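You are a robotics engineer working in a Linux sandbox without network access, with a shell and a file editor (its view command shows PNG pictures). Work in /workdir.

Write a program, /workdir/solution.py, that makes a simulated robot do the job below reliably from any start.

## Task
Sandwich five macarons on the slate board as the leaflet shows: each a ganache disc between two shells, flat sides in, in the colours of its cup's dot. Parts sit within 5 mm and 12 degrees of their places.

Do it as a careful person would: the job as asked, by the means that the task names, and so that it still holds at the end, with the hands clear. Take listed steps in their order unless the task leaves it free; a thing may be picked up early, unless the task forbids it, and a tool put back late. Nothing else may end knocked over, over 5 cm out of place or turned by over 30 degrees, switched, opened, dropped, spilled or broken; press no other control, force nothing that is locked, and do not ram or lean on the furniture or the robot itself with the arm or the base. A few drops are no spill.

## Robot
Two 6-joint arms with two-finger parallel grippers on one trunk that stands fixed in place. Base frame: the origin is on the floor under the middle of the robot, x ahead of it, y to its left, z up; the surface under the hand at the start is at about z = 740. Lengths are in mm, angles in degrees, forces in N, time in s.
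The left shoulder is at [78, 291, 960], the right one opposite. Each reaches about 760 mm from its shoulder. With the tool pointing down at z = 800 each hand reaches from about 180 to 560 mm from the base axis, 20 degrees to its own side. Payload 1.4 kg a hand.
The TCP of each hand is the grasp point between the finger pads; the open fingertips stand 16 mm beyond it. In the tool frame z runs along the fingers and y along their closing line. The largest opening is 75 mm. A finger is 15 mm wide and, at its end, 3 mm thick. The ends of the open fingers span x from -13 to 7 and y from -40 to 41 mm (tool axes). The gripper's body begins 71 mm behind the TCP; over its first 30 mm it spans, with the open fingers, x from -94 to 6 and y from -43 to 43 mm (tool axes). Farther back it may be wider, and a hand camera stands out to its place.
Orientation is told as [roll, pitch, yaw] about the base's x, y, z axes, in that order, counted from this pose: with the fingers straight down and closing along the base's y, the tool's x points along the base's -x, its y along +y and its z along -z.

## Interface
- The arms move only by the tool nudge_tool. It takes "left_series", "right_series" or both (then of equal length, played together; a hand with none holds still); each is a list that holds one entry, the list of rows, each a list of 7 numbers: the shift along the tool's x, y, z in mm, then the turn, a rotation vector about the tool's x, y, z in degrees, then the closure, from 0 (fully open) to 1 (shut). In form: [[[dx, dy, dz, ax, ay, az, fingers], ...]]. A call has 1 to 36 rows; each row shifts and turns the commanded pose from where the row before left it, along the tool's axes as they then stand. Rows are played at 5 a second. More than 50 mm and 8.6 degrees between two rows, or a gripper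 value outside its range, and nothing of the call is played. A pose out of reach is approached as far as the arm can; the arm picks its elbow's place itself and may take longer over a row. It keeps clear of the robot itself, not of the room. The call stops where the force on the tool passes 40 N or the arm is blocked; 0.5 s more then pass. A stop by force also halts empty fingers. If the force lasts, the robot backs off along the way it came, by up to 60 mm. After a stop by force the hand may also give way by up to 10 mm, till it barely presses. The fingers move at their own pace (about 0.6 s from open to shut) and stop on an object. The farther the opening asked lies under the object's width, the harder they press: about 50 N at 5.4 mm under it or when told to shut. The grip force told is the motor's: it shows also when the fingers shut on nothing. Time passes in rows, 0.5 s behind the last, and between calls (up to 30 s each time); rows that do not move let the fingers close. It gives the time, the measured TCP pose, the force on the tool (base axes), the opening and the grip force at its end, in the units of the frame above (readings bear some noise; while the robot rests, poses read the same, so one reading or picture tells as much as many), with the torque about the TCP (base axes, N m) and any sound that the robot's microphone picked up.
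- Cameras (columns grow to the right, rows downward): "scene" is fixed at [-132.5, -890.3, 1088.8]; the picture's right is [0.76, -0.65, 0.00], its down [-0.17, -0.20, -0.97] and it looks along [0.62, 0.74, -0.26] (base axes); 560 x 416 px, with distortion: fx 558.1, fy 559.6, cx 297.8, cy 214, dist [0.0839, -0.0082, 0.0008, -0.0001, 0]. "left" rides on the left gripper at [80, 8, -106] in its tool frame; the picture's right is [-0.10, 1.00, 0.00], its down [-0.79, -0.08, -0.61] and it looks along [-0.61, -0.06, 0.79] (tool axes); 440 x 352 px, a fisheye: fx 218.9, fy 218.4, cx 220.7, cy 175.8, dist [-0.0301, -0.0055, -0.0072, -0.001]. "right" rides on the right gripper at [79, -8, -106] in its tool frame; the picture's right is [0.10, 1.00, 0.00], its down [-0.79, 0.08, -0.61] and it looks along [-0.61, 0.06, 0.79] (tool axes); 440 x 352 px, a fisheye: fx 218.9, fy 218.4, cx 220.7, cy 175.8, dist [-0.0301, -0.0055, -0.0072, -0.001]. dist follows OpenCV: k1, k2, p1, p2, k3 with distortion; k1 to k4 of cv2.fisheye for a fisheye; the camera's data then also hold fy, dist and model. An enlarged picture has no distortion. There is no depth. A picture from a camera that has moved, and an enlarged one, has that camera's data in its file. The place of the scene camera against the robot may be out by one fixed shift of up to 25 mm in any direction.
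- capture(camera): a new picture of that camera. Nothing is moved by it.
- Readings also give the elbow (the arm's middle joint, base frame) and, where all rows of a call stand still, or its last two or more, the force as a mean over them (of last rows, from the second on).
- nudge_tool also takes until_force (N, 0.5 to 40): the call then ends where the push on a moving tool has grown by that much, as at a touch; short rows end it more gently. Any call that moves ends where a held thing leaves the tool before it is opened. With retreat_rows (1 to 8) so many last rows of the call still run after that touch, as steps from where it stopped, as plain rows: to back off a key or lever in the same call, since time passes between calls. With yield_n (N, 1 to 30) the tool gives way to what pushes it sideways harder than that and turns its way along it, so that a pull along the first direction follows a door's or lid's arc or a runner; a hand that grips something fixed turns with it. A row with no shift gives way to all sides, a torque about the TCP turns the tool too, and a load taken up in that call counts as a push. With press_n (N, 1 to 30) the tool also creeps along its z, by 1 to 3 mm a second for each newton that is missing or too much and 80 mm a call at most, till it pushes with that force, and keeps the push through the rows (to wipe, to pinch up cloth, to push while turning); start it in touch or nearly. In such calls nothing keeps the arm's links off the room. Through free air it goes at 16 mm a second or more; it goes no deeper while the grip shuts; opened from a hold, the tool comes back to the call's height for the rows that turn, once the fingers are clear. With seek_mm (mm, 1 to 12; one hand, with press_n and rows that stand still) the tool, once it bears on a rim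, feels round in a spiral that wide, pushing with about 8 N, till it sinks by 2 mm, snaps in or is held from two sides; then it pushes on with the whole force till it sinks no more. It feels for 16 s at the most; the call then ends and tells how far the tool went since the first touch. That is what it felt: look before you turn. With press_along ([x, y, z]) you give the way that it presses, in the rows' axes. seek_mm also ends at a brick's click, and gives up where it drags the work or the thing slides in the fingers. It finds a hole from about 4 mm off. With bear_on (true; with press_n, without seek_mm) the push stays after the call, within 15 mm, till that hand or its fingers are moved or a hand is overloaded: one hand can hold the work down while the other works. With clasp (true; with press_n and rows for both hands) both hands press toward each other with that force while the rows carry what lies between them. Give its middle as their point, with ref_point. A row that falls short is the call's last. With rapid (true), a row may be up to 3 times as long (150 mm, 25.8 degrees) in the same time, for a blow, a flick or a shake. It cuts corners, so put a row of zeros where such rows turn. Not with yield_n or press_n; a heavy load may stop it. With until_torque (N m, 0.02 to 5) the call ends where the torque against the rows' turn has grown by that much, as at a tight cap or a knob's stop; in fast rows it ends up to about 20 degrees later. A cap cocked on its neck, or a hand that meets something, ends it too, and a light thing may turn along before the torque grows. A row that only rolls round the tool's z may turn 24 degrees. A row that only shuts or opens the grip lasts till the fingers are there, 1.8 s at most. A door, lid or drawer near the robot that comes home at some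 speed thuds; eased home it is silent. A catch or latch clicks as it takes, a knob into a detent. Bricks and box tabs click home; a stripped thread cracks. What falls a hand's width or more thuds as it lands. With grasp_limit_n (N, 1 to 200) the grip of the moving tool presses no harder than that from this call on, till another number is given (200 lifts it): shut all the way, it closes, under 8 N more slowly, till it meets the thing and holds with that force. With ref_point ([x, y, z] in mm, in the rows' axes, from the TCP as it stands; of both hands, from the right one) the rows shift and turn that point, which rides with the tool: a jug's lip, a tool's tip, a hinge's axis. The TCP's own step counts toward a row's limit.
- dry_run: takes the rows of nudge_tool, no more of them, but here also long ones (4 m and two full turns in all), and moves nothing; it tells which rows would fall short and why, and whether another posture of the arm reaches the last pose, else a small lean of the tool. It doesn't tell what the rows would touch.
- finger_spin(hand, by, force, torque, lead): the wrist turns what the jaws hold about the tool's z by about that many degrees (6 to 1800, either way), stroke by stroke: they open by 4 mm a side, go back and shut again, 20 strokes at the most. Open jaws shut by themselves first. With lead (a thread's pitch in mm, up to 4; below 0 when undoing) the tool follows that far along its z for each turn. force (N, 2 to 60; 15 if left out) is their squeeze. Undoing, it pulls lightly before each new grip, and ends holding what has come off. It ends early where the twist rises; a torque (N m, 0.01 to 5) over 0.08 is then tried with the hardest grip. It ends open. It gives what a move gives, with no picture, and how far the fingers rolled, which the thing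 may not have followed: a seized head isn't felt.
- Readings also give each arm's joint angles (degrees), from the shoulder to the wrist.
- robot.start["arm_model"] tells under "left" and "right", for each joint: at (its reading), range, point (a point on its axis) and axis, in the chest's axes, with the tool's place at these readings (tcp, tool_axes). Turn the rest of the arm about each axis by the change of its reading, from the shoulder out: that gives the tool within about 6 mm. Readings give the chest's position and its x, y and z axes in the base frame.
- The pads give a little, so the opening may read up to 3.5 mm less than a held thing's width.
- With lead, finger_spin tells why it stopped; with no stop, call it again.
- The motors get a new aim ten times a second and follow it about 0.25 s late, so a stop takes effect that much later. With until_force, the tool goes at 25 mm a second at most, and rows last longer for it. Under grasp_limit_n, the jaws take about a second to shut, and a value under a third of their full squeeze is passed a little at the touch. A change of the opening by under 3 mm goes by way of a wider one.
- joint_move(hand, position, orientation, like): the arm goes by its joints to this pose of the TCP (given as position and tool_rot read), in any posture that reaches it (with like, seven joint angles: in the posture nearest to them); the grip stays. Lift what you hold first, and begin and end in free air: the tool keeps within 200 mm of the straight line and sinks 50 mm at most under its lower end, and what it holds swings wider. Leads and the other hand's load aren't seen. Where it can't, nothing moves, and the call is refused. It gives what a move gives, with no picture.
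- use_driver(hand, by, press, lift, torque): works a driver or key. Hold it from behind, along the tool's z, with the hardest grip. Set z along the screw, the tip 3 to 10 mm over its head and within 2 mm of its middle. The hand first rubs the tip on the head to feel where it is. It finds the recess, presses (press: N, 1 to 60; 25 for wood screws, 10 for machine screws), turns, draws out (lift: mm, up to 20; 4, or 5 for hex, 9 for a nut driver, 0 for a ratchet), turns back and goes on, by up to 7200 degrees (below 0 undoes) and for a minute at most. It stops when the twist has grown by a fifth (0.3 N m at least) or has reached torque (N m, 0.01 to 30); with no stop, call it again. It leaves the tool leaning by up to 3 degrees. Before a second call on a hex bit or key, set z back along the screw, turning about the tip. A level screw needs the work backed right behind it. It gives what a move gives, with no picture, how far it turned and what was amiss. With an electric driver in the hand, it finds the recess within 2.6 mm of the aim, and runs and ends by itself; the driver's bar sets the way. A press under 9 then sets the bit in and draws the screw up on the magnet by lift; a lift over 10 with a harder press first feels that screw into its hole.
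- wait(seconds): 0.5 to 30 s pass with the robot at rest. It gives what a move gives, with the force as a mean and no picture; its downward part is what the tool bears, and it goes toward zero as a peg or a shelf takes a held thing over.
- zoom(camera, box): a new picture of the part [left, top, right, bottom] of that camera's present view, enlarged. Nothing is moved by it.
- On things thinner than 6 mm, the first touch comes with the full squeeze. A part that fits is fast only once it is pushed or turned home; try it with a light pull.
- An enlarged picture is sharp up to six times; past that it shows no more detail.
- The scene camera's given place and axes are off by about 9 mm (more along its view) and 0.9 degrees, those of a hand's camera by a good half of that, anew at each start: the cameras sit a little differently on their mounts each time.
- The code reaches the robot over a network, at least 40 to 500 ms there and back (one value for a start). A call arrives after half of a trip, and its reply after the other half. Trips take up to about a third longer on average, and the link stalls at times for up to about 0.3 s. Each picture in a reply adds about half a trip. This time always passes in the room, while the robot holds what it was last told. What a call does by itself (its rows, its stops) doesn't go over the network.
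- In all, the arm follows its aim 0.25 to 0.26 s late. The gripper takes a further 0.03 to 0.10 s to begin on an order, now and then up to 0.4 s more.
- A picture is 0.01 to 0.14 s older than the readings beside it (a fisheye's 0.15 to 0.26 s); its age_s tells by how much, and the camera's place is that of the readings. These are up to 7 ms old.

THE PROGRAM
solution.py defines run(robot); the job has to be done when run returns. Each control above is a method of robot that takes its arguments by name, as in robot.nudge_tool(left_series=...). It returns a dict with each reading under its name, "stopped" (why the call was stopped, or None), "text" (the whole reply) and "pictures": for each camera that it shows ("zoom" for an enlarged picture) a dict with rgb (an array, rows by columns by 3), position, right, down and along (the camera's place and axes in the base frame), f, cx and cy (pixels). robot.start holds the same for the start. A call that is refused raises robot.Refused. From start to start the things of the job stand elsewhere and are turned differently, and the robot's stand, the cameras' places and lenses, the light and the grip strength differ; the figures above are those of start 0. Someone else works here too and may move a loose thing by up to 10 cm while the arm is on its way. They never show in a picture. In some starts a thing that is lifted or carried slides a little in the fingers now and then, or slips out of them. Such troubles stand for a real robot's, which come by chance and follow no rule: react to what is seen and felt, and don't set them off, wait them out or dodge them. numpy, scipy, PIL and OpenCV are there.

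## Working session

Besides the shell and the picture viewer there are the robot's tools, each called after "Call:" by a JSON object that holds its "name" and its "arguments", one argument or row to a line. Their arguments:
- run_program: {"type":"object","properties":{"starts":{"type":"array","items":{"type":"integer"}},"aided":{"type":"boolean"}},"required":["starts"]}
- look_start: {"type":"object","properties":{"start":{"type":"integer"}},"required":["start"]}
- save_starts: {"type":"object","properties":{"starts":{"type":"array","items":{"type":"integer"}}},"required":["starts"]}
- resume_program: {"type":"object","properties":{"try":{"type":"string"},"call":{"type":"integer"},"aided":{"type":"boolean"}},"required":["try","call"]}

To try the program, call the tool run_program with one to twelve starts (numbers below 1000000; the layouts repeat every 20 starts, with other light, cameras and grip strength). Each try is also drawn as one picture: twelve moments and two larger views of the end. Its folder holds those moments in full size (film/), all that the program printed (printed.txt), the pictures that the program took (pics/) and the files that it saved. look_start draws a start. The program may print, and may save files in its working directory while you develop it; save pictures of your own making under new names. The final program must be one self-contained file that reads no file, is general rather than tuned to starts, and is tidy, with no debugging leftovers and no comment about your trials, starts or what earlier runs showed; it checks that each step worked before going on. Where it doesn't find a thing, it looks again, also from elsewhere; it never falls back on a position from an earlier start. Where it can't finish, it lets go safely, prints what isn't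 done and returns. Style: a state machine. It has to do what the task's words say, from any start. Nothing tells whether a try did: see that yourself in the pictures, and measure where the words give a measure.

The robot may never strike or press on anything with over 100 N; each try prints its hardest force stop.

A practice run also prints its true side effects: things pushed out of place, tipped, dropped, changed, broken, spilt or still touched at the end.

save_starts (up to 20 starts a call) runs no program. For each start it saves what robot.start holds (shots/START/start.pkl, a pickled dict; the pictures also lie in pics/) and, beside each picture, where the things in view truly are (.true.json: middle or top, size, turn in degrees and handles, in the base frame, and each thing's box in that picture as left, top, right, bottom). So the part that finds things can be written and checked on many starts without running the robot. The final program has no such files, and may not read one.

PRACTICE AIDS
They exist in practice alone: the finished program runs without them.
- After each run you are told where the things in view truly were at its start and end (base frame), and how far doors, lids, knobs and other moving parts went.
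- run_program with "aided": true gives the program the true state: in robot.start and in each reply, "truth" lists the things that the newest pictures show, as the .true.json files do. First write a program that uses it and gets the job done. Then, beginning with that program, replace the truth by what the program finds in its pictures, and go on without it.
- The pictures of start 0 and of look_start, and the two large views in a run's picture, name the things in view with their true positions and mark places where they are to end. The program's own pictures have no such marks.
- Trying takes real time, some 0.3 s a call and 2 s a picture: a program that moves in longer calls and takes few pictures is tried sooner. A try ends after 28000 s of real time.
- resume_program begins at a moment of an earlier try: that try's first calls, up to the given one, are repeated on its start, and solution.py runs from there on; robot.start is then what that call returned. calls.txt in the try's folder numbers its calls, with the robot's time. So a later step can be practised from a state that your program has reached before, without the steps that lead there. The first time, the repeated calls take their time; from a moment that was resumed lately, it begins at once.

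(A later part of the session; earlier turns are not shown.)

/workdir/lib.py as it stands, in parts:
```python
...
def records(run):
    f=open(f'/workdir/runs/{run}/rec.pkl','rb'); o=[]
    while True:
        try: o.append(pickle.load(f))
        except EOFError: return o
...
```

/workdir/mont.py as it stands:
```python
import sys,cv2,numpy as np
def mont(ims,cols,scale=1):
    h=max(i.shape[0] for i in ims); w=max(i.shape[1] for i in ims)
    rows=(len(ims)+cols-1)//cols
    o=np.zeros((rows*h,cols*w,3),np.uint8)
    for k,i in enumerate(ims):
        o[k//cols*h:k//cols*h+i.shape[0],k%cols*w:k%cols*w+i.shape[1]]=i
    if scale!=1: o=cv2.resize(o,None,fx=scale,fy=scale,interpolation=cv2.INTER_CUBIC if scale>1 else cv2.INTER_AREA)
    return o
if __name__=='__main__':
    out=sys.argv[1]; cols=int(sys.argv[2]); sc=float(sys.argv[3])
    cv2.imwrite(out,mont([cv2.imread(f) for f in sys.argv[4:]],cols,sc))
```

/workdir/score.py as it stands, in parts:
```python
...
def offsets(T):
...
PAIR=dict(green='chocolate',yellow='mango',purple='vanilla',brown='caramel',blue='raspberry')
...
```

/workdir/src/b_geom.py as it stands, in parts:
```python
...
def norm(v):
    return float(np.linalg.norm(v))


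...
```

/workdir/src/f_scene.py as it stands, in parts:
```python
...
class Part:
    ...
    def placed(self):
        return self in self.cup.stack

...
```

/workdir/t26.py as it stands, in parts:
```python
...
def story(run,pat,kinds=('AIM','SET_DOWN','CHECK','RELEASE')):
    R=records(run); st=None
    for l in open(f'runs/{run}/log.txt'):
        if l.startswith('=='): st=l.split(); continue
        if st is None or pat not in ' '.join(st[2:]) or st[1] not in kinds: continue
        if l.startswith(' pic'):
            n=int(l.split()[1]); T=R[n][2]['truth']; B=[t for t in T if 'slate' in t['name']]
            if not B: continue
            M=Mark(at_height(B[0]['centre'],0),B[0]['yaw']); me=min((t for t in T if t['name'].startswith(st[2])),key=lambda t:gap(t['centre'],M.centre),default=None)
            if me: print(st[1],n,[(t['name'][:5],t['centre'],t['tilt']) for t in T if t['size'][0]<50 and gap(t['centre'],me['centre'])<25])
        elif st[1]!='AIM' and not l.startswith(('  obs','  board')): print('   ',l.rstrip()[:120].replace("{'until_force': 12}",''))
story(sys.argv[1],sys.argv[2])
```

```bash
cd /workdir; cat src/f_scene.py; cat src/g_plan.py
```

```text
# --------------------------------------------------------------------- scene

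@dataclass(eq=False)
class Cup:
    """A cup, the colours that its dot asks for, and the parts in it from the bottom up."""
    offset: float
    shell: str
    ganache: str
    stack: list = field(default_factory=list)

    def colour_of(self, kind):
        return self.ganache if kind == 'ganache' else self.shell


@dataclass(eq=False)
class Part:
    kind: str
    cup: Cup
    centre: np.ndarray = None
    mark: Mark = None       # while it lies loose
    flat: float = 0.0       # from -1, seen dome up, to 1, seen flat side up

    @property
    def name(self):
        return self.cup.colour_of(self.kind)

    @property
    def placed(self):
        return self in self.cup.stack

    def __str__(self):
        return f'{self.name} ' + ('ganache' if self.kind == 'ganache' else f'{self.kind} shell')

    def put_at(self, centre):
        self.centre, self.mark = centre, Mark(at_height(centre, 0))

    def swap_with(self, twin):
        self.centre, twin.centre = twin.centre, self.centre
        self.mark, twin.mark = twin.mark, self.mark
        self.flat, twin.flat = 0.0, self.flat


def on_mark(mark, spot):
    """A spot of a mark's own frame in the base frame."""
    return mark.centre + spot @ turn(mark.yaw * UP).T


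def off_mark(mark, point):
    """A point of the base frame in a mark's own frame."""
    return (point - mark.centre) @ turn(mark.yaw * UP)


def board_spot(sort, offset):
    """A rim's or a dot's place in the board's frame, whose x axis runs through the cups."""
    return np.array([offset, -DOT_OFFSET if sort == 'dot' else 0.0, USUAL_Z[sort]])


def overlay(pairs, tolerance, allowed=lambda shift, yaw: 0.0):
    """The level motion that takes the most first points of these pairs onto their second points.

    Gives it as a mark, with the indexes of the pairs that it fits.  allowed rates the motions."""
    if len(pairs) < 2:
        return None, []
    a, b = (np.array([complex(*pair[k][:2]) for pair in pairs]) for k in (0, 1))
    i, j = np.triu_indices(len(pairs), 1)
    usable = (np.abs(a[i] - a[j]) > 30) & (np.abs(np.abs(a[i] - a[j]) - np.abs(b[i] - b[j])) < tolerance)
    i, j = i[usable], j[usable]
    spin = np.exp(1j * np.angle((b[i] - b[j]) / (a[i] - a[j])))
    moved = (a - (a[i] + a[j])[:, None] / 2) * spin[:, None] + (b[i] + b[j])[:, None] / 2
    votes = np.maximum(1 - (np.abs(moved - b) / tolerance) ** 2, 0).sum(1)
    votes = votes + allowed(np.abs(moved - a).mean(1), np.degrees(np.angle(spin)))
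    if not len(votes) or votes.max() < 1:
        return None, []
    fits = np.nonzero(np.abs(moved[votes.argmax()] - b) < tolerance)[0]
    a, b = a[fits], b[fits]
    spin = np.exp(1j * np.angle(np.sum((b - b.mean()) * np.conj(a - a.mean()))))
    shift = b.mean() - a.mean() * spin
    return Mark(np.array([shift.real, shift.imag, 0.0]), float(np.degrees(np.angle(spin)))), fits


def gather(views, slack):
    """Sort the blobs of these views into things: a mark for each, with its (view, blob) finds."""
    things = {}
    for view in views:
        blobs = find_blobs(view, slack)
        pairs = [(blob, mark) for blob in blobs for mark, ((_, first), *_) in things.items()
                 if blob.sort == first.sort and akin(blob.colour, first.colour)
                 and gap(blob.centre, mark.centre) < 300 * slack]
        motion, _ = overlay([(blob.centre, mark.centre) for blob, mark in pairs], 60 * slack,
                            lambda shift, yaw: -shift / 40 - np.abs(yaw) / 8)
        view.sightings = []
        for blob in blobs:
            place = at_height(blob.centre if motion is None else on_mark(motion, blob.centre), 0)
            near = [mark for other, mark in pairs if other is blob and gap(place, mark.centre) < 70 * slack]
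            mark = min(near, key=lambda m: gap(place, m.centre), default=Mark(place))
            things.setdefault(mark, []).append((view, blob))
            view.sightings.append(rough_sighting(view, blob, mark))
    return things


def sharpest_first(finds):
    return sorted(finds, key=lambda find: -find[0].pixels_per_mm(find[1].centre))


def find_leaflet(views):
    """The middle of the leaflet's lower edge and the way its back faces: a light sheet's width on the dark table."""
    step = 3.0
    xs, ys = np.arange(200, 800, step), np.arange(-700, 350, step)
    plane = np.stack(np.broadcast_arrays(xs, ys[:, None], TABLE_Z), -1)
    layers = []
    for view in views:
        pixels = view.pixels(plane)
        dark = 0.3 * np.percentile(view.rgb, 97)
        layers.append((np.log(np.maximum(view.colours(pixels).mean(2), dark)).astype(np.float32),
                       np.pad(view.shows(pixels)[4:-4, 4:-4], 4).astype(np.float32)))
    width = int(2 * LEAFLET_HALF_WIDTH / step)
    best, middle = (0.45, None), np.array([len(xs), len(ys)]) / 2
    for yaw in range(-36, 37, 2):
        warp = cv2.getRotationMatrix2D(middle, yaw, 1)
        rise, seen = 0, 0.05
        for layer in layers:
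            light, shown = (cv2.warpAffine(image, warp, (len(xs), len(ys))) for image in layer)
            both = cv2.erode(shown, np.ones((1, 9)), borderValue=0) > 0.99
            change = cv2.blur(np.roll(light, -2, 1) - np.roll(light, 2, 1), (3, 1))
            rise, seen = rise + np.clip(change / 0.6, 0, 1) * both, seen + both
        edge = (rise / seen).astype(np.float32)
        ends = cv2.blur(edge, (1, 12))
        score = cv2.blur(edge, (1, width), borderType=cv2.BORDER_CONSTANT)
        score -= 0.4 * sum(np.roll(ends, way * (width // 2 + 8), 0) for way in (1, -1))
        row, column = np.unravel_index(score.argmax(), score.shape)
        if score[row, column] > best[0]:
            x, y = cv2.invertAffineTransform(warp) @ [column, row, 1] * step + [xs[0], ys[0]]
            best = score[row, column], Mark(np.array([x, y, 0.0]), float(yaw))
            second = score[:, np.abs(np.arange(len(xs)) - column) > 10].max()  #dbg
    dbg('leaflet', best[1] and ('%.2f %.2f' % (best[0], second), best[1].centre, best[1].yaw))  #dbg
    return best[1]


def is_sound(sighting, view, guess, reach, least_share):
    """Whether an outline fit really found a thing of the right size near the guess."""
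    if sighting is None or sighting.share < least_share or sighting.agreement < LEAST_AGREEMENT:
        return False
    centre, surprise = sighting.centre_at(view, guess[2])
    return gap(centre, guess) < 1.6 * reach and abs(surprise) < 5


def looks_like(rgb, name, margin=1.0):
    """Whether no other colour of its sort fits better by more than this margin."""
    rivals = SHELL_COLOURS if name in SHELL_COLOURS else GANACHE_COLOURS
    return unlikeness(rgb, name) < margin + min(2.5, *(unlikeness(rgb, rival) for rival in rivals))


def fit_part(view, kind, guess, reach):
    """Fit a part's outline as level, unless it fits clearly better when tilted."""
    level = fit_outline(view, kind, guess, reach)
    if level is None or level.agreement > 0.85:
        return level
    tilted = fit_outline(view, kind, guess, reach, slant=6)
    return tilted if tilted and tilted.agreement > level.agreement + 0.1 else level


def sight_part(view, part, reach):
    """The part's sighting near its known place, if its size and colour are right."""
    sighting = fit_part(view, part.kind, part.centre, reach)
    sound = is_sound(sighting, view, part.centre, reach, 0.45) and looks_like(sighting.colour, part.name, 2)
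    return sighting if sound else None


def flat_evidence(finds):
    """From -1 for a disc that these views show dome up to 1 for one flat side up."""
    votes = 0.0
    for view, blob in finds:
        sighting = fit_outline(view, 'lower', blob.centre, 6)
        if is_sound(sighting, view, blob.centre, 6, 0.45):
            votes += flatness(view, sighting.centre_at(view, blob.centre[2])[0], sighting.colour)
    return float(np.clip(votes, -1, 1))


class Scene:
    """What is known of the leaflet, the board and the parts."""

    def __init__(self):
        self.leaflet = self.board = self.board_mark = None
        self.cups, self.parts = [], []
        self.free_spots = []

    def place_of(self, part):
        return on_mark(self.board, np.array([part.cup.offset, 0.0, STACK_Z[part.kind]]))

    def known_parts(self):
        return [part for part in self.parts if part.centre is not None]

    def twin_of(self, part):
        """The other shell of this one's colour, if it lies loose."""
        return next((other for other in self.parts if other.name == part.name and other is not part and other.mark), None)

    def block_out(self, view, but=()):
        view.block_out([(part.kind, part.centre) for part in self.known_parts() if part not in but])

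    def _on_table(self, things):
        """Leave out what only seems to lie there: the leaflet's print and the neighbours' things."""
        def plausible(mark):
            behind, aside, _ = off_mark(self.leaflet, mark.centre)
            return abs(aside) < 560 and (behind < 0 or abs(aside) > LEAFLET_HALF_WIDTH)
        return {mark: finds for mark, finds in things.items() if plausible(mark)}

    def read_board(self, things, views):
        """Find the board for the first time and read its dots."""
        pairs = [(board_spot(finds[0][1].sort, offset), mark.centre) for offset in CUP_OFFSETS
                 for mark, finds in self._on_table(things).items() if finds[0][1].sort != 'disc']
        board, fits = overlay(pairs, 8)
        if len(fits) < 6 or np.ptp([pairs[i][0][0] for i in fits]) < np.ptp(CUP_OFFSETS):
            return False
        rings, cores = [], []
        for offset in CUP_OFFSETS:
            dot = on_mark(board, board_spot('dot', offset))
            readings = []
            for view in sorted(views, key=lambda v: -v.pixels_per_mm(dot)):
                sighting = fit_outline(view, 'dot', dot, 6)
                if len(readings) < 4 and is_sound(sighting, view, dot, 6, 0.7):
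                    readings.append([view.colour_around(sighting.centre(view), radius) for radius in (9.5, 2)])
            readings = [reading for reading in readings if all(colour is not None for colour in reading)]
            if not readings:
                return False
            rings.append([ring for ring, _ in readings])
            cores.append([core for _, core in readings])
        self.cups = [Cup(*cup) for cup in zip(CUP_OFFSETS, name_each(rings, SHELL_COLOURS),
                                              name_each(cores, GANACHE_COLOURS))]
        self.parts = [Part(kind, cup) for kind in LAYERS for cup in self.cups]
        self.board, self.board_mark = board, Mark(board.centre, board.yaw)
        return True

    def find_board(self, view):
        """Look for the board anew, by its rims, its dots and what is stacked on it."""
        view.block_out()
        pairs, coloured = [], []
        for blob in find_blobs(view, 0.2):
            for cup in self.cups:
                if blob.sort == 'disc' and cup.stack and looks_like(blob.colour, cup.stack[-1].name):
                    top = view.on_plane(view.pixels(blob.centre), cup.stack[-1].centre[2])
                    pairs.append((board_spot('rim', cup.offset), top))
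                elif blob.sort == 'rim' or blob.sort == 'dot' and looks_like(blob.colour, cup.shell):
                    pairs.append((board_spot(blob.sort, cup.offset), blob.centre))
                else:
                    continue
                coloured.append(blob.sort != 'rim')
        board, fits = overlay(pairs, 7)
        if len(fits) < 3 or not any(coloured[i] for i in fits):
            return False
        if max(gap(on_mark(board, pairs[i][0]), on_mark(self.board, pairs[i][0])) for i in fits) > 5:
            self._shift_board(board)
            self.board_mark = Mark(board.centre, board.yaw)
        return True

    def _shift_board(self, board):
        for part in self.parts:
            if part.placed:
                part.centre = on_mark(board, off_mark(self.board, part.centre))
        self.board = board

    def support_under(self, view, blob):
        """The height of what a loose disc lies on: a stack, the slate, a light tray or the dark table."""
        for top in (top for cup in self.cups for top in cup.stack[-1:]):
            z = top.centre[2] + HALF_HEIGHT[top.kind]
            if gap(view.on_plane(view.pixels(blob.centre), z + 5), top.centre) < 20:
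                return z
        x, y, _ = off_mark(self.board, blob.centre)
        if abs(x) < BOARD_HALF_SIZE[0] and abs(y - BOARD_MIDDLE) < BOARD_HALF_SIZE[1]:
            return SLATE_Z
        ground = view.colour_around(blob.centre, 0.75 * blob.width)
        return TABLE_Z if ground is not None and ground.mean() < 0.55 * np.percentile(view.rgb, 97) else TRAY_Z

    def find_parts(self, things, wanted):
        """Tell which of these things the wanted parts are; gives those that were found."""
        others = [part.centre for part in self.known_parts() if part not in wanted]
        discs = [(mark, finds, flat_evidence(finds)) for mark, finds in self._on_table(things).items()
                 if finds[0][1].sort == 'disc' and all(gap(mark.centre, centre) > 20 for centre in others)]
        costs = np.zeros((len(wanted), len(discs)))
        for column, (mark, finds, flat) in enumerate(discs):
            blobs = [blob for _, blob in sharpest_first(finds)[:5]]
            for row, part in enumerate(wanted):
                costs[row, column] = (np.mean([unlikeness(blob.colour, part.name) for blob in blobs])
                                      + abs(np.median([blob.width for blob in blobs]) - DIAMETER[part.kind]) / 4
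                                      + max(-FLAT_UP[part.kind] * flat, 0) + 1 / len(finds)
                                      + (0 if part.centre is None else min(gap(part.centre, mark.centre) / 150, 1)))
        found = []
        for row, column in zip(*linear_sum_assignment(np.minimum(costs, 5))):
            part, (mark, finds, flat) = wanted[row], discs[column]
            dbg('  find', part, mark.centre, '%.2f %.2f' % (costs[row, column], flat))  #dbg
            if costs[row, column] < 5:
                view, blob = sharpest_first(finds)[0]
                z = (TRAY_Z if part.centre is None else self.support_under(view, blob)) + HALF_HEIGHT[part.kind]
                part.put_at(view.on_plane(view.pixels(at_height(mark.centre, USUAL_Z['disc'])), z))
                part.flat = flat
                found.append(part)
        return found

    def find_strays(self, view, seen, wanted):
        """Look in a wide picture for this part, and for the others that aren't where they were."""
        view.block_out()
        strays = [part for part in self.known_parts() if part is wanted or part.mark and part not in seen
                  and view.pixels_per_mm(part.centre) > 0.7 and view.shows(view.ring(part.centre, 24)).all()]
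        self.block_out(view, but=strays)
        return wanted in self.find_parts(gather([copy(view)], 0.18), strays)

    def sight(self, view, reach):
        """Measure the board and the parts in a picture, where they are expected."""
        self.block_out(view)
        found = [(sight_part(view, part, reach), part.mark, part.centre[2] * UP)
                 for part in self.parts if part.mark is not None]
        found += [(sight_part(view, top, reach), self.board_mark, off_mark(self.board, top.centre))
                  for cup in self.cups for top in cup.stack[-1:]]
        for cup, sort in itertools.product(self.cups, ('dot', 'rim')):
            spot = board_spot(sort, cup.offset)
            sighting = fit_outline(view, sort, on_mark(self.board, spot), reach)
            if is_sound(sighting, view, on_mark(self.board, spot), reach, 0.3):
                found.append((sighting, self.board_mark, spot))
        view.sightings = [replace(sighting, mark=mark, spot=spot) for sighting, mark, spot in found if sighting]

    def lies_right(self, view, part):
        """Whether this picture shows a part in its place."""
        sighting, place = sight_part(view, part, 5), self.place_of(part)
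        dbg('  below', sighting and sighting.centre_at(view, place[2])[0] - place, true_offset(part))  #dbg
        return sighting is not None and gap(sighting.centre_at(view, place[2])[0], place) < ALLOWED

    def adopt_marks(self):
        self.board = Mark(self.board_mark.centre, self.board_mark.yaw)
        for part in self.parts:
            if part.mark is not None:
                part.centre = at_height(part.mark.centre, part.centre[2])

    def observe(self, hand, view):
        """Learn from a picture taken at work.  Gives the loose parts that it confirms, and whether it confirms the board."""
        self.sight(view, 5)
        hand.model.learn(view)
        places = [(sighting, sighting.centre_at(view, sighting.spot[2])[0]) for sighting in view.sightings]
        seen = []
        for part, (sighting, centre) in itertools.product(self.parts, places):
            if sighting.mark is part.mark:
                seen.append(part)
                if view.pixels_per_mm(centre) > 1.2:
                    part.centre = centre
                    part.flat = np.clip(part.flat + flatness(view, centre, sighting.colour), -1, 1)
                    if gap(centre, part.mark.centre) > 2.5:
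                        part.put_at(centre)
        dbg('  obs', ['%s %.1f' % (p.name[:3] + p.kind[0], p.flat) for p in seen], len(places), 'drift', view.drift[3:], 'z', np.array([s.centre(view)[2] - s.spot[2] for s, _ in places]))  #dbg
        return seen, self._confirm_board(view, [(s.spot, centre) for s, centre in places if s.mark is self.board_mark])

    def _confirm_board(self, view, pairs):
        """Fit the board to pairs of a spot on it and where that was seen."""
        board, fits = overlay(pairs, 2.5)
        if len(fits) < 3 or not self._colours_agree(view, board):
            return False
        misses = np.array([pairs[i][1] - on_mark(self.board_mark, pairs[i][0]) for i in fits])
        dbg('  board', len(fits), 'of', len(pairs), misses.mean(0), misses.std(0))  #dbg
        if np.linalg.norm(misses, axis=1).max() < 3:
            board = Mark(self.board_mark.centre + misses.mean(0) * [1, 1, 0], self.board_mark.yaw)
        else:
            self.board_mark = Mark(board.centre, board.yaw)
        self._shift_board(board)
        return True

    def _colours_agree(self, view, board):
        """Guards against taking one cup for its neighbour."""
        colours = [(view.colour_around(on_mark(board, board_spot('dot', cup.offset)), 9.5, SLATE_Z), cup.shell)
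                   for cup in self.cups]
        votes = [looks_like(colour, name) for colour, name in colours if colour is not None]
        return 2 * sum(votes) >= len(votes)


# ------------------------------------------------------------------ planning

def grasp_tip(kind, centre, yaw, pitch):
    """Where the fingertips go to hold a part by its widest line (also for stacks of angles)."""
    ahead = np.asarray(5.5 - 0.11 * pitch)[..., None] * heading(yaw)
    return centre - ahead + (TIP_HEIGHT[kind] - HALF_HEIGHT[kind]) * UP


def viewing_height(pitch):
    """The least height over its goal at which the hand's camera still looks down on it."""
    return max(10.0, 2.4 * (pitch - 25))


def box_distance(points, low, high):
    return np.linalg.norm(np.maximum(np.maximum(low - points, points - high), 0), axis=-1)


def line_distance(points, a, b):
    share = np.clip(np.sum((points - a) * (b - a), -1) / np.sum((b - a) ** 2, -1), 0, 1)
    return np.linalg.norm(points - a - share[..., None] * (b - a), axis=-1)


@dataclass
class Transfer:
    """One part's way in one hand: to its cup, or to a free spot from where the other hand goes on."""
    part: Part
    hand: Hand
    pitch: float
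    spot: np.ndarray
    cost: float


class Planner:
    """Chooses hands, stances and ways that are in reach and clear of everything."""

    def __init__(self, scene, hands):
        self.scene, self.hands = scene, hands
        self.free_up_to = 0.0
        self.failed = []        # (hand, stance) that could not be reached

    def _wall(self):
        """The wall stands somewhere behind the leaflet and behind every place where a part has lain."""
        self.free_up_to = max(self.free_up_to, self.scene.leaflet.centre[0] + 160,
                              *(part.centre[0] + 75 for part in self.scene.known_parts()))
        return self.free_up_to

    @staticmethod
    def _room_to_body(hand, q, balls):
        """The hand's room to the stand, the shoulder and the upper arm, as the robot reckons it from its readings."""
        tcp, rot, joints, _ = hand.chain.forward(q)
        centres = tcp[:, None] + balls[:, :3] @ flip(rot)
        shoulder, elbow = joints[:, 1:2], joints[:, 2:3]
        arm = [line_distance(centres, shoulder, end) - ARM_RADIUS for end in (elbow, shoulder - 150 * UP)]
        return np.min(np.min([box_distance(centres, *PLATFORM) + 5, *arm], 0) - balls[:, 3], 1)

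    def _room(self, hand, tips, rots, opening, carried):
        """For a stack of poses: the arm's room (below 0 if out of reach), the hand's room among the parts, the elbow's bend."""
        q, short = hand.chain.inverse(*hand.model.readings_for(tips, rots, 1), margin=4)
        elbow, *wrist = np.moveaxis(hand.chain.forward(q + hand.model.flaws[:6])[2], 1, 0)[2:]
        arm = np.stack([(elbow + wrist[0]) / 2, *wrist], 1) + hand.model.flaws[9:12]
        fingers = FINGER_BALLS + [0, opening / 2, 0, 0]
        balls = np.vstack([fingers, fingers * [1, -1, 1, 1], BODY_BALLS])
        centres = np.concatenate([tips[:, None] + (balls[:, :3] - FINGERTIP) @ flip(rots), arm], 1)
        radii = np.r_[balls[:, 3], [ARM_RADIUS] * 4]

        leaflet = self.scene.leaflet
        slanted = (centres - at_height(leaflet.centre, TABLE_Z)) @ turn(leaflet.yaw * UP) @ turn([0, LEAFLET_LEAN, 0])
        other = next(h for h in self.hands if h is not hand)
        parked = other.chain.forward(other.park_angles)
        parked = np.vstack([parked[0], parked[2], (parked[2][1] + parked[2][2]) / 2])
        room = np.min([
            box_distance(slanted, [0, -LEAFLET_HALF_WIDTH, 0], [150, LEAFLET_HALF_WIDTH, LEAFLET_LENGTH]) - 10,
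            box_distance(centres, *PLATFORM),
            self._wall() - centres[..., 0],
            np.linalg.norm(centres[..., None, :] - parked, axis=-1).min(-1) - 70,
            np.where(radii > 10, centres[..., 2] - RIM_Z + 5, 99)], 0) - radii
        room = np.min([room.min(1), self._room_to_body(hand, q, balls),
                       np.where(short < 1, q[:, 2] - LEAST_ELBOW, -short)], 0)

        parts = [part for part in self.scene.known_parts()
                 if part is not carried and not (carried and part.placed and part.cup is carried.cup)]
        among = [np.maximum(np.linalg.norm((centres - part.centre)[..., :2], axis=-1) - DIAMETER[part.kind] / 2,
                            centres[..., 2] - part.centre[2] - HALF_HEIGHT[part.kind]) - radii for part in parts]
        return room, np.min(among, (0, 2)), q[:, 2]

    def ratings(self, hand, part, centre, pitches=PITCHES):
        """For each pitch, the cost of the best way to hold a part at this place, and its yaw."""
        turns = np.arange(-75.0, 76, 15)
        pitch, yaw = np.meshgrid(pitches, bearing(centre - hand.chain.shoulder) + turns, indexing='ij')
        room, among, bend = self._room(hand, grasp_tip(part.kind, centre, yaw.ravel(), pitch.ravel()),
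                                       attitude(yaw.ravel(), pitch.ravel()), DIAMETER[part.kind] + OPEN_BY, part)
        cost = (np.maximum(1 - room / 25, 0) ** 2 * 3 + np.maximum(1 - among / 6, 0) ** 2 * 4
                + np.maximum(STEADY_ELBOW + 5 - bend, 0) ** 2 / 12)
        cost = np.where((room > 0) & (among > 0), cost, np.inf).reshape(pitch.shape)
        cost = cost + ((pitch - 15) / 12) ** 2 + (turns / 45) ** 2
        for stance in (stance for other, stance in self.failed if other is hand and gap(stance.tip, centre) < 25):
            cost = cost + 4 * ((np.abs(yaw - stance.yaw) < 20) & (np.abs(pitch - stance.pitch) < 8))
        return cost.min(1), yaw[0, cost.argmin(1)]

    def best_yaw(self, hand, part, centre, pitch):
        costs, yaws = self.ratings(hand, part, centre, [pitch])
        return yaws[0] if np.isfinite(costs[0]) else None

    def free_spots(self, part):
        """Middles for this part on spots of the trays that other parts have left."""
        others = [other.centre for other in self.scene.known_parts() if other is not part]
        return [spot + HALF_HEIGHT[part.kind] * UP for spot in self.scene.free_spots
                if all(gap(spot, centre) > 48 for centre in others)]

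    def transfer(self, part):
        """The cheapest first leg of a part's way to its cup, or None."""
        picks = {hand: self.ratings(hand, part, part.centre)[0] for hand in self.hands}
        flat_view = np.maximum(PITCHES - 25, 0) / 1.8
        places = {hand: self.ratings(hand, part, self.scene.place_of(part))[0] + flat_view for hand in self.hands}
        options = [(hand, None, picks[hand] + places[hand]) for hand in self.hands]
        if min(costs.min() for _, _, costs in options) > RELAY_COST:
            for spot in self.free_spots(part):
                stops = {hand: self.ratings(hand, part, spot)[0] for hand in self.hands}
                options += [(first, spot, picks[first] + stops[first] + RELAY_COST + np.min(stops[last] + places[last]))
                            for first, last in itertools.product(self.hands, repeat=2) if gap(spot, part.centre) > 20]
        hand, spot, costs = min(options, key=lambda option: option[2].min())
        return Transfer(part, hand, PITCHES[costs.argmin()], spot, costs.min()) if np.isfinite(costs.min()) else None

    def lookouts(self, place, first):
        """Hands and stances from which to look for something: round its last place first, then everywhere."""
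        spots = [at_height(place, HOVER_Z + 50) + [x, y, 0] for x, y in ((0, 0), (-70, 0), (0, 110), (0, -110), (80, 0))]
        spots += [np.array([x, y, HOVER_Z + 70]) + self.scene.leaflet.centre for x, y in TABLE_LOOKS]
        for spot in spots:
            for hand in sorted(self.hands, key=lambda hand: hand is not first):
                yaw, pitch = np.reshape(np.meshgrid([0.0, -30, 30, -60, 60], [10.0, 0, 25]), (2, -1))
                yaw = yaw + bearing(spot - hand.chain.shoulder)
                room, _, bend = self._room(hand, np.tile(spot, (len(yaw), 1)), attitude(yaw, pitch), FULL_OPENING, None)
                room = np.minimum(room, bend - STEADY_ELBOW)
                if room.max() > 5:
                    best = np.argmax(np.minimum(room, 20))
                    first = hand
                    yield hand, Stance(spot, yaw[best], pitch[best])
                    break

    def _lane(self, hand, y, z):
        """A stance in the free lane in front of the leaflet."""
        tip = np.array([max(self.scene.leaflet.centre[0] - 140, 315), y, z])
        return Stance(tip, 0.7 * bearing(tip - hand.chain.shoulder), 12.0)

    def route(self, hand, goal, carried):
        """Stances that lead to a goal with room to spare, or else with the most room; None if there is none."""
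        start = hand.stance()
        a, b = start.tip[1], goal.tip[1]
        detours = [[]] + [[self._lane(hand, y, z) for y in ys] for z in (HOVER_Z, HOVER_Z + 70)
                          for ys in ([(a + b) / 2], [0.75 * a + 0.25 * b], [0.25 * a + 0.75 * b], [a], [b],
                                     [0.75 * a + 0.25 * b, 0.25 * a + 0.75 * b], [a, b])]
        best, most = None, -4.0
        share = np.linspace(0, 1, 14)[:, None]
        for detour in detours:
            stops = np.array([[*s.tip, s.yaw, s.pitch] for s in [start, *detour, goal]])
            path = np.vstack([p + (q - p) * share for p, q in zip(stops, stops[1:])])
            room, among, _ = self._room(hand, path[:, :3], attitude(path[:, 3], path[:, 4]), hand.opening, carried)
            room = np.minimum(room, 2 * among)
            if room.min() > min(25, room[0] - 2, room[-1] - 2):
                return detour + [goal]
            if room.min() > most:
                best, most = detour + [goal], room.min()
        return best
```

```bash
cd /workdir; cat > t40.py <<'EOF'
# when does a placed ganache/lower move?  prints truth changes >= 1.5mm between pictures, with the states and moves between
from lib import *
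from score import offsets
np.set_printoptions(precision=1)
for run in sys.argv[1:]:
    R=records(run); last={}; st=None; hist=[]; placed=set()
    for l in open(f'runs/{run}/log.txt'):
        if l.startswith('=='): st=l.split(); hist.append(st[1])
        elif l.startswith(' pic'):
            n=int(l.split()[1]); o=offsets(R[n][2]['truth'])
            for k,(d,t) in o.items():
                if k[1]=='g' and k in last and k in placed and norm((d-last[k][0])[:2])>1.6 and st[3]!='ganache':
                    print(run[4:],n,k[0],last[k][0][:2],'->',d[:2],'tilt',t,'|',' '.join(st[2:4]),'|',' '.join(hist[last[k][1]:]), st[1])
                last[k]=(d,len(hist))
                if st[1]=='CHECK' and st[3]=='ganache' and st[2]==k[0]: placed.add(k)
EOF
python3 t40.py $(ls runs | grep '^015_')
```

```text
start14 475 raspberry [1.6 2. ] -> [2.6 5. ] tilt 0 | blue upper | RELEASE CHECK CHECK
start14 497 raspberry [3.6 5. ] -> [4.6 7. ] tilt 0 | blue upper | RELEASE CHECK CHECK
start14 535 chocolate [-1.1 -0.2] -> [-0.1 -4.2] tilt 0 | green upper | GRASP CARRY AIM AIM
start2 347 chocolate [1.1 1.3] -> [ 4.1 -1.7] tilt 1 | green upper | SET_DOWN SET_DOWN
start2 398 vanilla [ 0.6 -0.2] -> [ 0.6 -2.2] tilt 0 | purple upper | RELEASE CHECK CHECK
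start20 296 mango [ 0.8 -0.2] -> [2.8 0.8] tilt 0 | yellow upper | SET_DOWN SET_DOWN
start20 312 mango [3.8 1.8] -> [5.8 1.8] tilt 2 | yellow upper | SET_DOWN SET_DOWN
start20 373 raspberry [-1.3  0.2] -> [ 0.7 -0.8] tilt 1 | blue upper | SET_DOWN SET_DOWN
start20 376 raspberry [ 0.7 -0.8] -> [ 0.7 -2.8] tilt 0 | blue upper | CLOSE_IN CLOSE_IN
start20 469 caramel [0.4 0.1] -> [ 2.4 -0.9] tilt 0 | brown upper | SET_DOWN SET_DOWN
start26 341 vanilla [2.  0.7] -> [4.  2.7] tilt 0 | purple upper | RELEASE CHECK CHECK
start28 341 vanilla [ 2.2 -0.4] -> [5.2 1.6] tilt 0 | purple upper | RELEASE CHECK CHECK
start28 408 mango [1.7 0.2] -> [ 3.7 -1.8] tilt 1 | yellow upper | SET_DOWN SET_DOWN
start28 483 raspberry [-1.7 -1.6] -> [ 0.3 -1.6] tilt 1 | blue upper | SET_DOWN SET_DOWN
start33 403 raspberry [-1.4  1.1] -> [-2.4  5.1] tilt 1 | blue upper | RELEASE CHECK CHECK
start35 371 raspberry [-0.2 -0.8] -> [-1.2 -2.8] tilt 0 | blue upper | RELEASE CHECK CHECK
start9 459 mango [0.8 0.3] -> [2.8 1.3] tilt 1 | yellow upper | SET_DOWN SET_DOWN
start9 644 caramel [0.2 0.2] -> [2.2 0.2] tilt 0 | brown upper | RELEASE CHECK CHECK
```

```bash
cd /workdir; cat > t41.py <<'EOF'
from lib import *
from score import offsets
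np.set_printoptions(precision=1)
run,a,b=sys.argv[1],int(sys.argv[2]),int(sys.argv[3]); col=sys.argv[4]
from score import PAIR
R=records(run); n=0; on=False
for l in open(f'runs/{run}/log.txt'):
    if l.startswith(' pic'):
        n=int(l.split()[1])
        if n>=a: on=True
        if on:
            o=offsets(R[n][2]['truth']); print('   PIC',n,' '.join(f'{k[1]}{o[k][0]}t{o[k][1]}' for k in ((col,'l'),(PAIR[col],'g'),(col,'u')) if k in o))
        if n>=b: break
    elif on and not l.startswith(('  obs','  board')): print(l.rstrip()[:130].replace("{'until_force': 12}",'').replace("{'grasp_limit_n': 10}",'G'))
EOF
python3 t41.py 015_start33 392 403 blue; echo; python3 t41.py 015_start28 330 341 purple; echo; python3 t41.py 015_start20 288 320 yellow
```

```text
   PIC 394 l[ -0.4   0.1 759. ]t0 g[ -1.4   1.1 768. ]t0
  below [-0.6  1.2 -0.2] ('TRUE', (array([-1.4,  1.1, -0.4]), 0))
  held [-3.5  0.  -2.9] miss [-0.6  0.4  1.6] 0.80 1.00 0
== CLOSE_IN blue upper shell
 move r 4 {} t 594.5 F [-0.8, 0.5, 0.3] w 38.7 11.6
   to [ 354.6 -255.5  783.9] 9 25 miss [ 0.1 -0.5  0.2]
   PIC 396 l[ -0.4   0.1 759. ]t0 g[ -1.4   1.1 768. ]t0
  held [-3.1  0.3 -2.6] miss [-0.6  0.1  1. ] 0.79 1.00 0
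== SET_DOWN blue upper shell
 move r 3  t 596.1 F [-0.4, -0.7, 0.3] w 38.7 12.3
   to [ 354.5 -255.7  777.9] 9 25 miss [ 0.6 -0.9  0.4]
 move r 2  t 597.1 F [0.8, -0.4, 0.6] w 38.7 12.0
   to [ 354.5 -255.7  774.9] 9 25 miss [-0.7 -0.6 -0.7]
 move r 2  t 598.1 F [-1.0, -1.3, 6.5] w 38.7 12.2
   to [ 354.5 -255.7  772.9] 9 25 miss [-0.3 -0.5 -0.1]
   PIC 400 l[ -0.4   0.1 759. ]t0 g[ -1.4   1.1 768. ]t0 u[ -1.4  -1.9 777. ]t0
  held [-3.   0.3 -2.7] miss [-0.5 -0.1  0.5] 0.79 1.00 0
  rests [-0.6 -1.2 -0.1] by grip [ 0.1 -1.1 -0.5] True False ('TRUE', (array([-1.4, -1.9, -0.6]), 0))
== RELEASE blue upper shell
 move r 2 G t 599.7 F [-0.5, 0.5, 1.1] w 50.7 0.0
 move r 4 {} t 601.1 F [-0.5, -0.8, -2.0] w 50.7 0.1
   to [ 354.8 -257.3  805. ] 8 25 miss [1.3 1.1 1.3]
== CHECK blue upper shell
   PIC 403 l[ -0.4  -0.9 759. ]t1 g[ -2.4   5.1 769. ]t1 u[ -1.4   2.1 778. ]t1

   PIC 331 l[  0.2  -0.4 759. ]t0 g[  1.2   0.6 768. ]t0
  below [1.7 1.6 0.1] ('TRUE', (array([ 1.2,  0.6, -0.4]), 0))
  held [-2.7 -0.  -3.5] miss [-0.5 -0.4  0.1] 0.75 0.98 0
== CLOSE_IN purple upper shell
 move l 3 {} t 569.3 F [1.3, -1.8, -1.0] w 39.8 7.1
   to [ 329.4 -142.3  783. ] -59 15 miss [-0.  -0.3 -1.4]
   PIC 333 l[  0.2  -0.4 759. ]t0 g[  1.2   0.6 768. ]t0
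  held [-2.8 -0.3 -4.1] miss [-0.4 -0.   0.5] 0.75 0.98 0
== SET_DOWN purple upper shell
 move l 2  t 571.4 F [-1.2, 3.3, -0.2] w 39.8 6.1
   to [ 329.7 -142.7  776.7] -59 15 miss [ 0.7 -2.6  4. ]
 move l 3  t 572.9 F [0.5, -1.3, 0.5] w 39.8 6.4
   to [ 329.7 -142.7  773.7] -59 15 miss [-1.4 -0.2 -1.2]
 move l 2  t 574.2 F [-2.2, 3.4, 0.3] w 39.8 6.8
   to [ 329.7 -142.7  771.7] -59 15 miss [-0.2 -0.6  0.1]
 move l 2  t 575.5 F [2.1, -2.1, 4.5] w 39.8 6.0
   to [ 329.7 -142.7  770.7] -59 15 miss [ 0.4 -1.4  1.1]
   PIC 338 l[  0.2  -0.4 759. ]t0 g[  2.2  -0.4 768. ]t1 u[  0.2  -3.4 777. ]t0
  held [-2.7 -0.3 -4.4] miss [-0.1  0.2  0.1] 0.75 0.98 0
  rests [ 0.2 -1.9  0.2] by grip [ 0.2 -1.9  0.3] True False ('TRUE', (array([ 0.2, -3.4, -0.6]), 0))
== RELEASE purple upper shell
 move l 2 G t 578.7 F [-0.5, 0.9, 0.5] w 50.8 0.0
 move l 4 {} t 580.4 F [-0.3, 0.4, -1.7] w 50.8 0.0
   to [ 329.9 -145.4  805. ] -59 16 miss [ 0.9  2.3 -0.3]
== CHECK purple upper shell
   PIC 341 l[ -0.8  -0.4 759. ]t0 g[  5.2   1.6 768. ]t0 u[  3.2  -0.4 778. ]t0

   PIC 289 l[ -0.2  -0.2 759. ]t0 g[  0.8  -0.2 768. ]t0
  below [ 1.4  0.6 -0. ] ('TRUE', (array([ 0.8, -0.2, -0.4]), 0))
  held [-1.6  0.  -3.8] miss [ 1.6  0.1 -1.8] 0.80 1.00 0
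== CLOSE_IN yellow upper shell
 move r 4 {} t 411.5 F [-0.7, -1.5, 0.7] w 39.4 11.7
   to [ 412.6 -177.7  783.1] 19 20 miss [-1.2  0.1 -1.4]
   PIC 291 l[ -0.2  -0.2 759. ]t0 g[  0.8  -0.2 768. ]t0
  held [-0.5  0.1 -4.6] miss [-0.  -0.1  0.8] 0.59 0.80 0
== SET_DOWN yellow upper shell
 move r 2  t 412.8 F [-1.2, -0.2, 0.8] w 39.4 11.8
   to [ 413.2 -177.6  777.3] 19 20 miss [-0.8 -0.1 -0.3]
 move r 2  t 413.8 F [-0.1, -0.1, 0.7] w 39.4 12.1
   to [ 413.2 -177.6  774.3] 19 20 miss [-0.8  0.1 -0.3]
 move r 2  t 414.8 F [0.0, -0.1, 3.8] w 39.4 12.5
   to [ 413.2 -177.6  772.3] 19 20 miss [-0.3  0.2  0.5]
 move r 2  t 415.8 F [-2.6, -0.8, 6.2] w 39.4 11.9
   to [ 413.2 -177.6  771.3] 19 20 miss [1.9 0.3 1.2]
   PIC 296 l[ -0.2  -0.2 759. ]t0 g[  2.8   0.8 768. ]t0 u[  3.8   1.8 777. ]t0
  held [ 0.1  0.  -4.6] miss [-0.1 -0.1 -0.9] 0.77 0.98 0
  rests [2.4 1.2 0.3] by grip [2.4 1.3 0.2] True False ('TRUE', (array([ 3.8,  1.8, -0.6]), 0))
 move r 3 {} t 417.4 F [0.7, -0.6, -1.0] w 39.4 11.9
   to [ 416.1 -176.4  786.8] 19 20 miss [-1.3 -1.  -1. ]
== CLOSE_IN yellow upper shell
 move r 2 {} t 418.4 F [-0.7, 0.1, 0.4] w 39.4 12.1
   to [ 413.6 -177.7  782.5] 19 20 miss [ 0.6 -0.5 -1.3]
   PIC 299 l[ -0.2  -0.2 759. ]t0 g[  3.8   0.8 768. ]t0
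  held [-0.1 -0.1 -5.3] miss [ 1.4  0.1 -0.6] 0.71 0.93 0
== SET_DOWN yellow upper shell
 move r 2  t 419.6 F [-0.3, 0.4, 0.3] w 39.4 12.3
   to [ 415.1 -177.1  776.4] 19 20 miss [-0.1  0.2 -0.3]
 move r 3  t 420.9 F [-0.3, -0.4, 1.5] w 39.4 11.7
   to [ 415.1 -177.1  773.4] 19 20 miss [ 2.  -0.1 -0.4]
 move r 2  t 422.0 F [1.0, 1.1, 2.4] w 39.4 11.9
   to [ 415.1 -177.1  771.4] 19 20 miss [1.8 0.6 1.5]
 move r 2  t 423.0 F [-0.4, 0.0, 13.3] w 39.4 12.1
   to [ 415.1 -177.1  770.4] 19 20 miss [2.  1.2 1. ]
   PIC 304 l[ -0.2  -0.2 759. ]t1 g[  3.8   0.8 767. ]t1 u[  6.8   0.8 776. ]t1
  held [ 1.3 -0.  -6. ] miss [-3.7 -0.1  4.6] 0.70 0.87 0
  rests [ 5.7  0.6 -0.8] by grip [ 5.7  0.6 -0.9] True False ('TRUE', (array([ 6.8,  0.8, -1.6]), 1))
 move r 3 {} t 424.6 F [0.3, 0.7, -1.5] w 39.4 12.1
   to [ 418.8 -176.8  786.3] 19 21 miss [-4.4 -1.7 -4.8]
== CLOSE_IN yellow upper shell
 move r 2 {} t 425.6 F [0.6, -0.3, -1.6] w 39.4 12.4
   to [ 413.  -177.4  783.2] 19 20 miss [0.6 0.4 0.6]
   PIC 307 l[ -0.2  -0.2 759. ]t0 g[  3.8   1.8 768. ]t0
  held [-0.4 -0.3 -4.6] miss [ 0.9  0.2 -0.1] 0.61 0.77 0
== SET_DOWN yellow upper shell
 move r 3  t 427.0 F [0.0, 0.0, 0.0] w 39.4 12.4
   to [ 414.1 -177.1  777.1] 19 20 miss [-1.2 -0.5 -0.4]
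 move r 2  t 428.0 F [-2.2, -1.2, 1.0] w 39.4 11.9
   to [ 414.1 -177.1  774.1] 19 20 miss [-0.2  0.4 -0. ]
 move r 2  t 429.1 F [0.2, -0.1, 2.0] w 39.4 12.0
   to [ 414.1 -177.1  772.1] 19 20 miss [-0.4  0.2  0.4]
 move r 2  t 430.1 F [-1.9, -0.3, 3.1] w 39.4 11.6
   to [ 414.1 -177.1  771.1] 19 20 miss [1.2 0.1 1. ]
   PIC 312 l[ -0.2  -0.2 759. ]t2 g[  5.8   1.8 768. ]t2 u[  2.8   1.8 777. ]t2
  held [ 0.7 -0.2 -5. ] miss [-0.2  0.3  0.3] 0.52 1.00 0
  rests [0.9 1.5 0.2] by grip [0.7 1.4 0.4] True False ('TRUE', (array([ 2.8,  1.8, -0.6]), 2))
== RELEASE yellow upper shell
 move r 2 G t 431.6 F [-1.6, -0.8, 1.1] w 50.3 0.0
 move r 4 {} t 433.0 F [0.2, -0.4, -0.8] w 50.3 0.1
   to [ 415.3 -176.   805. ] 19 20 miss [-1.  -1.   0.8]
== CHECK yellow upper shell
   PIC 315 l[ -0.2  -0.2 759. ]t0 g[  4.8   1.8 768. ]t0 u[  2.8   1.8 778. ]t0
  check [ 2.7  2.  -0. ] -1.0 ('TRUE', (array([2.8, 1.8, 0.4]), 0))
== CHOOSE yellow upper shell
  plan yellow upper shell right 15.0 None 0.0
== APPROACH yellow upper shell
 move r 2 {} t 436.7 F [-2.3, -0.9, -0.3] w 53.4 0.0
   to [ 410.8 -177.4  805. ] 19 15 miss [1.  0.9 1.3]
   PIC 317 l[ -0.2  -0.2 759. ]t0 g[  4.8   1.8 768. ]t0 u[  2.8   1.8 778. ]t0
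 move r 3 {} t 438.2 F [-0.1, -0.2, 1.4] w 53.4 0.1
   to [ 410.8 -177.6  787.7] 19 15 miss [-0.5 -0.1 -0.6]
   PIC 319 l[ -0.2  -0.2 759. ]t0 g[  4.8   1.8 768. ]t0 u[  2.8   1.8 778. ]t0
== GRASP yellow upper shell
 move r 3  t 439.6 F [-2.1, -0.7, 0.9] w 53.4 0.0
   to [ 411.1 -177.3  777.8] 19 15 miss [ 0.3 -0.5 -1.3]
 move r 2  t 440.6 F [-0.1, 0.0, 0.4] w 53.4 0.0
   to [ 411.1 -177.3  774.8] 19 15 miss [-0.2  0.3 -0.2]
 move r 2  t 441.7 F [-0.5, -0.2, 1.1] w 53.4 0.0
   to [ 411.1 -177.3  773.8] 19 15 miss [ 0.4  0.3 -0.5]
 move r 2 G t 443.5 F [-0.6, -0.8, 0.8] w 39.8 6.8
== CARRY yellow upper shell
 move r 4 {} t 444.9 F [-0.7, 0.1, -2.6] w 39.8 7.0
   to [ 411.3 -176.8  805. ] 19 15 miss [-1.5 -0.7  1.3]
 move r 2 {} t 445.9 F [1.7, 0.6, 0.1] w 39.8 7.4
   to [ 408.7 -179.1  805. ] 19 15 miss [ 1.  -0.1  0.5]
== AIM yellow upper shell
   PIC 326 l[ -0.2  -0.2 759. ]t0 g[  4.8   1.8 768. ]t0
```

```bash
cd /workdir; python3 score.py $(ls runs | grep '^015_') | cut -c1-260; grep -h "below None" runs/015_*/log.txt | wc -l; for r in runs/015_*; do grep -n -B6 "below None" $r/log.txt | grep -E "pic|==|below" | sed "s#^#${r:9} #" | cut -c1-120; done
```

```text
start1   l3.1>1.8 g2.8>1.9 u1.1>1.1 | l0.7>0.7 g2.1>1.4 u1.3>1.3 | l0.6>0.6 g2.8>3.7 u2.6>2.6 | l1.6>0.7 g0.4>1.7 u2.7>2.7 | l0.8>0.8 g0.8>2.8 u2.5>2.5
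start12  l0.7>0.7 g1.6>0.7 u2.1>2.1 | l0.6>0.4 g0.4>0.4 u2.0>2.0 | l0.6>0.6 g2.0>2.8 u0.9>0.9 | l1.0>0.2 g1.0>0.2 u2.2>2.2 | l1.2>0.6 g1.2>1.3 u1.8>1.8
start14  l3.0>1.1 g2.1>5.2 u1.5>1.5 | l0.8>0.8 g0.8>1.4 u1.5>1.5 | l0.5>0.9 g1.8>2.8 u0.9>0.9 | l2.2>0.3 g1.4>2.3 u2.2>2.2 | l0.6>1.1 g2.1>8.4 u3.9>7.5
start17  l2.1>2.1 g2.1>2.1 u2.6>2.6 | l1.1>1.1 g1.7>1.7 u0.7>0.7 | l0.4>0.4 g2.7>3.4 u0.7>0.7 | l1.2>0.3 g0.3>1.0 u1.0>1.0 | l1.4>0.6 g1.6>1.5 u1.4>1.4
start2   l0.3>0.3 g1.7>4.9 u2.0>2.0 | l1.1>0.3 g0.7>1.1 u3.3>2.5 | l1.7>0.9 g0.5>2.2 u1.6>1.6 | l2.2>0.6 g0.5>1.8 u1.0>1.0 | l1.1>0.3 g3.0>1.0 u2.2>0.3
start20  l0.6>0.6 g0.6>1.4 u1.5>1.5 | l0.8>0.3 g0.8>6.1 u3.3>1.8 | l0.1>0.1 g1.1>2.1 u3.2>3.2 | l1.9>0.4 g0.4>3.5 u2.4>2.4 | l1.1>0.4 g1.3>2.9 u2.6>2.6
start23  l3.0>1.6 g0.8>1.6 u2.2>2.2 | l0.5>0.5 g0.6>1.2 u1.8>1.8 | l2.3>0.8 g3.4>4.4 u0.5>0.5 | l0.7>0.7 g1.3>1.2 u1.4>1.4 | l1.0>1.0 g1.8>1.8 u0.7>0.7
start26  l1.7>0.8 g0.6>1.5 u1.7>1.7 | l1.2>0.8 g0.8>0.8 u0.8>0.3 | l0.7>0.7 g2.1>4.0 u2.1>1.2 | l1.7>0.3 g0.9>1.9 u0.7>0.7 | l0.9>0.4 g0.9>1.6 u1.8>1.2
start28  l1.1>1.2 g0.8>2.2 u3.1>3.1 | l1.8>1.1 g1.7>3.3 u1.9>1.9 | l0.9>0.9 g1.4>6.8 u3.3>4.3 | l3.1>1.0 g2.0>2.1 u2.0>2.0 | l1.8>0.9 g2.4>2.8 u3.3>0.9
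start33  l0.8>0.8 g0.7>0.7 u2.6>2.6 | l1.2>0.4 g1.7>1.7 u2.6>2.6 | l1.8>0.9 g0.9>0.9 u1.8>1.8 | l1.9>1.0 g1.3>1.3 u1.9>1.9 | l0.4>1.0 g1.8>5.6 u2.5>2.5
start35  l1.8>0.8 g0.3>0.3 u0.3>0.3 | l0.7>0.7 g1.4>3.3 u1.4>1.4 | l0.9>0.6 g1.3>1.3 u0.6>0.6 | l0.8>1.4 g0.7>1.7 u0.7>0.7 | l1.4>1.2 g0.8>3.0 u3.3>3.3
start9   l3.4>0.9 g1.4>0.4 u2.3>2.3 | l1.3>1.3 g0.9>5.3 u3.6>2.2 | l2.4>0.7 g2.7>3.5 u3.1>3.1 | l1.8>1.7 g0.8>2.2 u4.2>2.2 | l0.8>1.5 g1.5>1.5 u2.8>2.8
0
```

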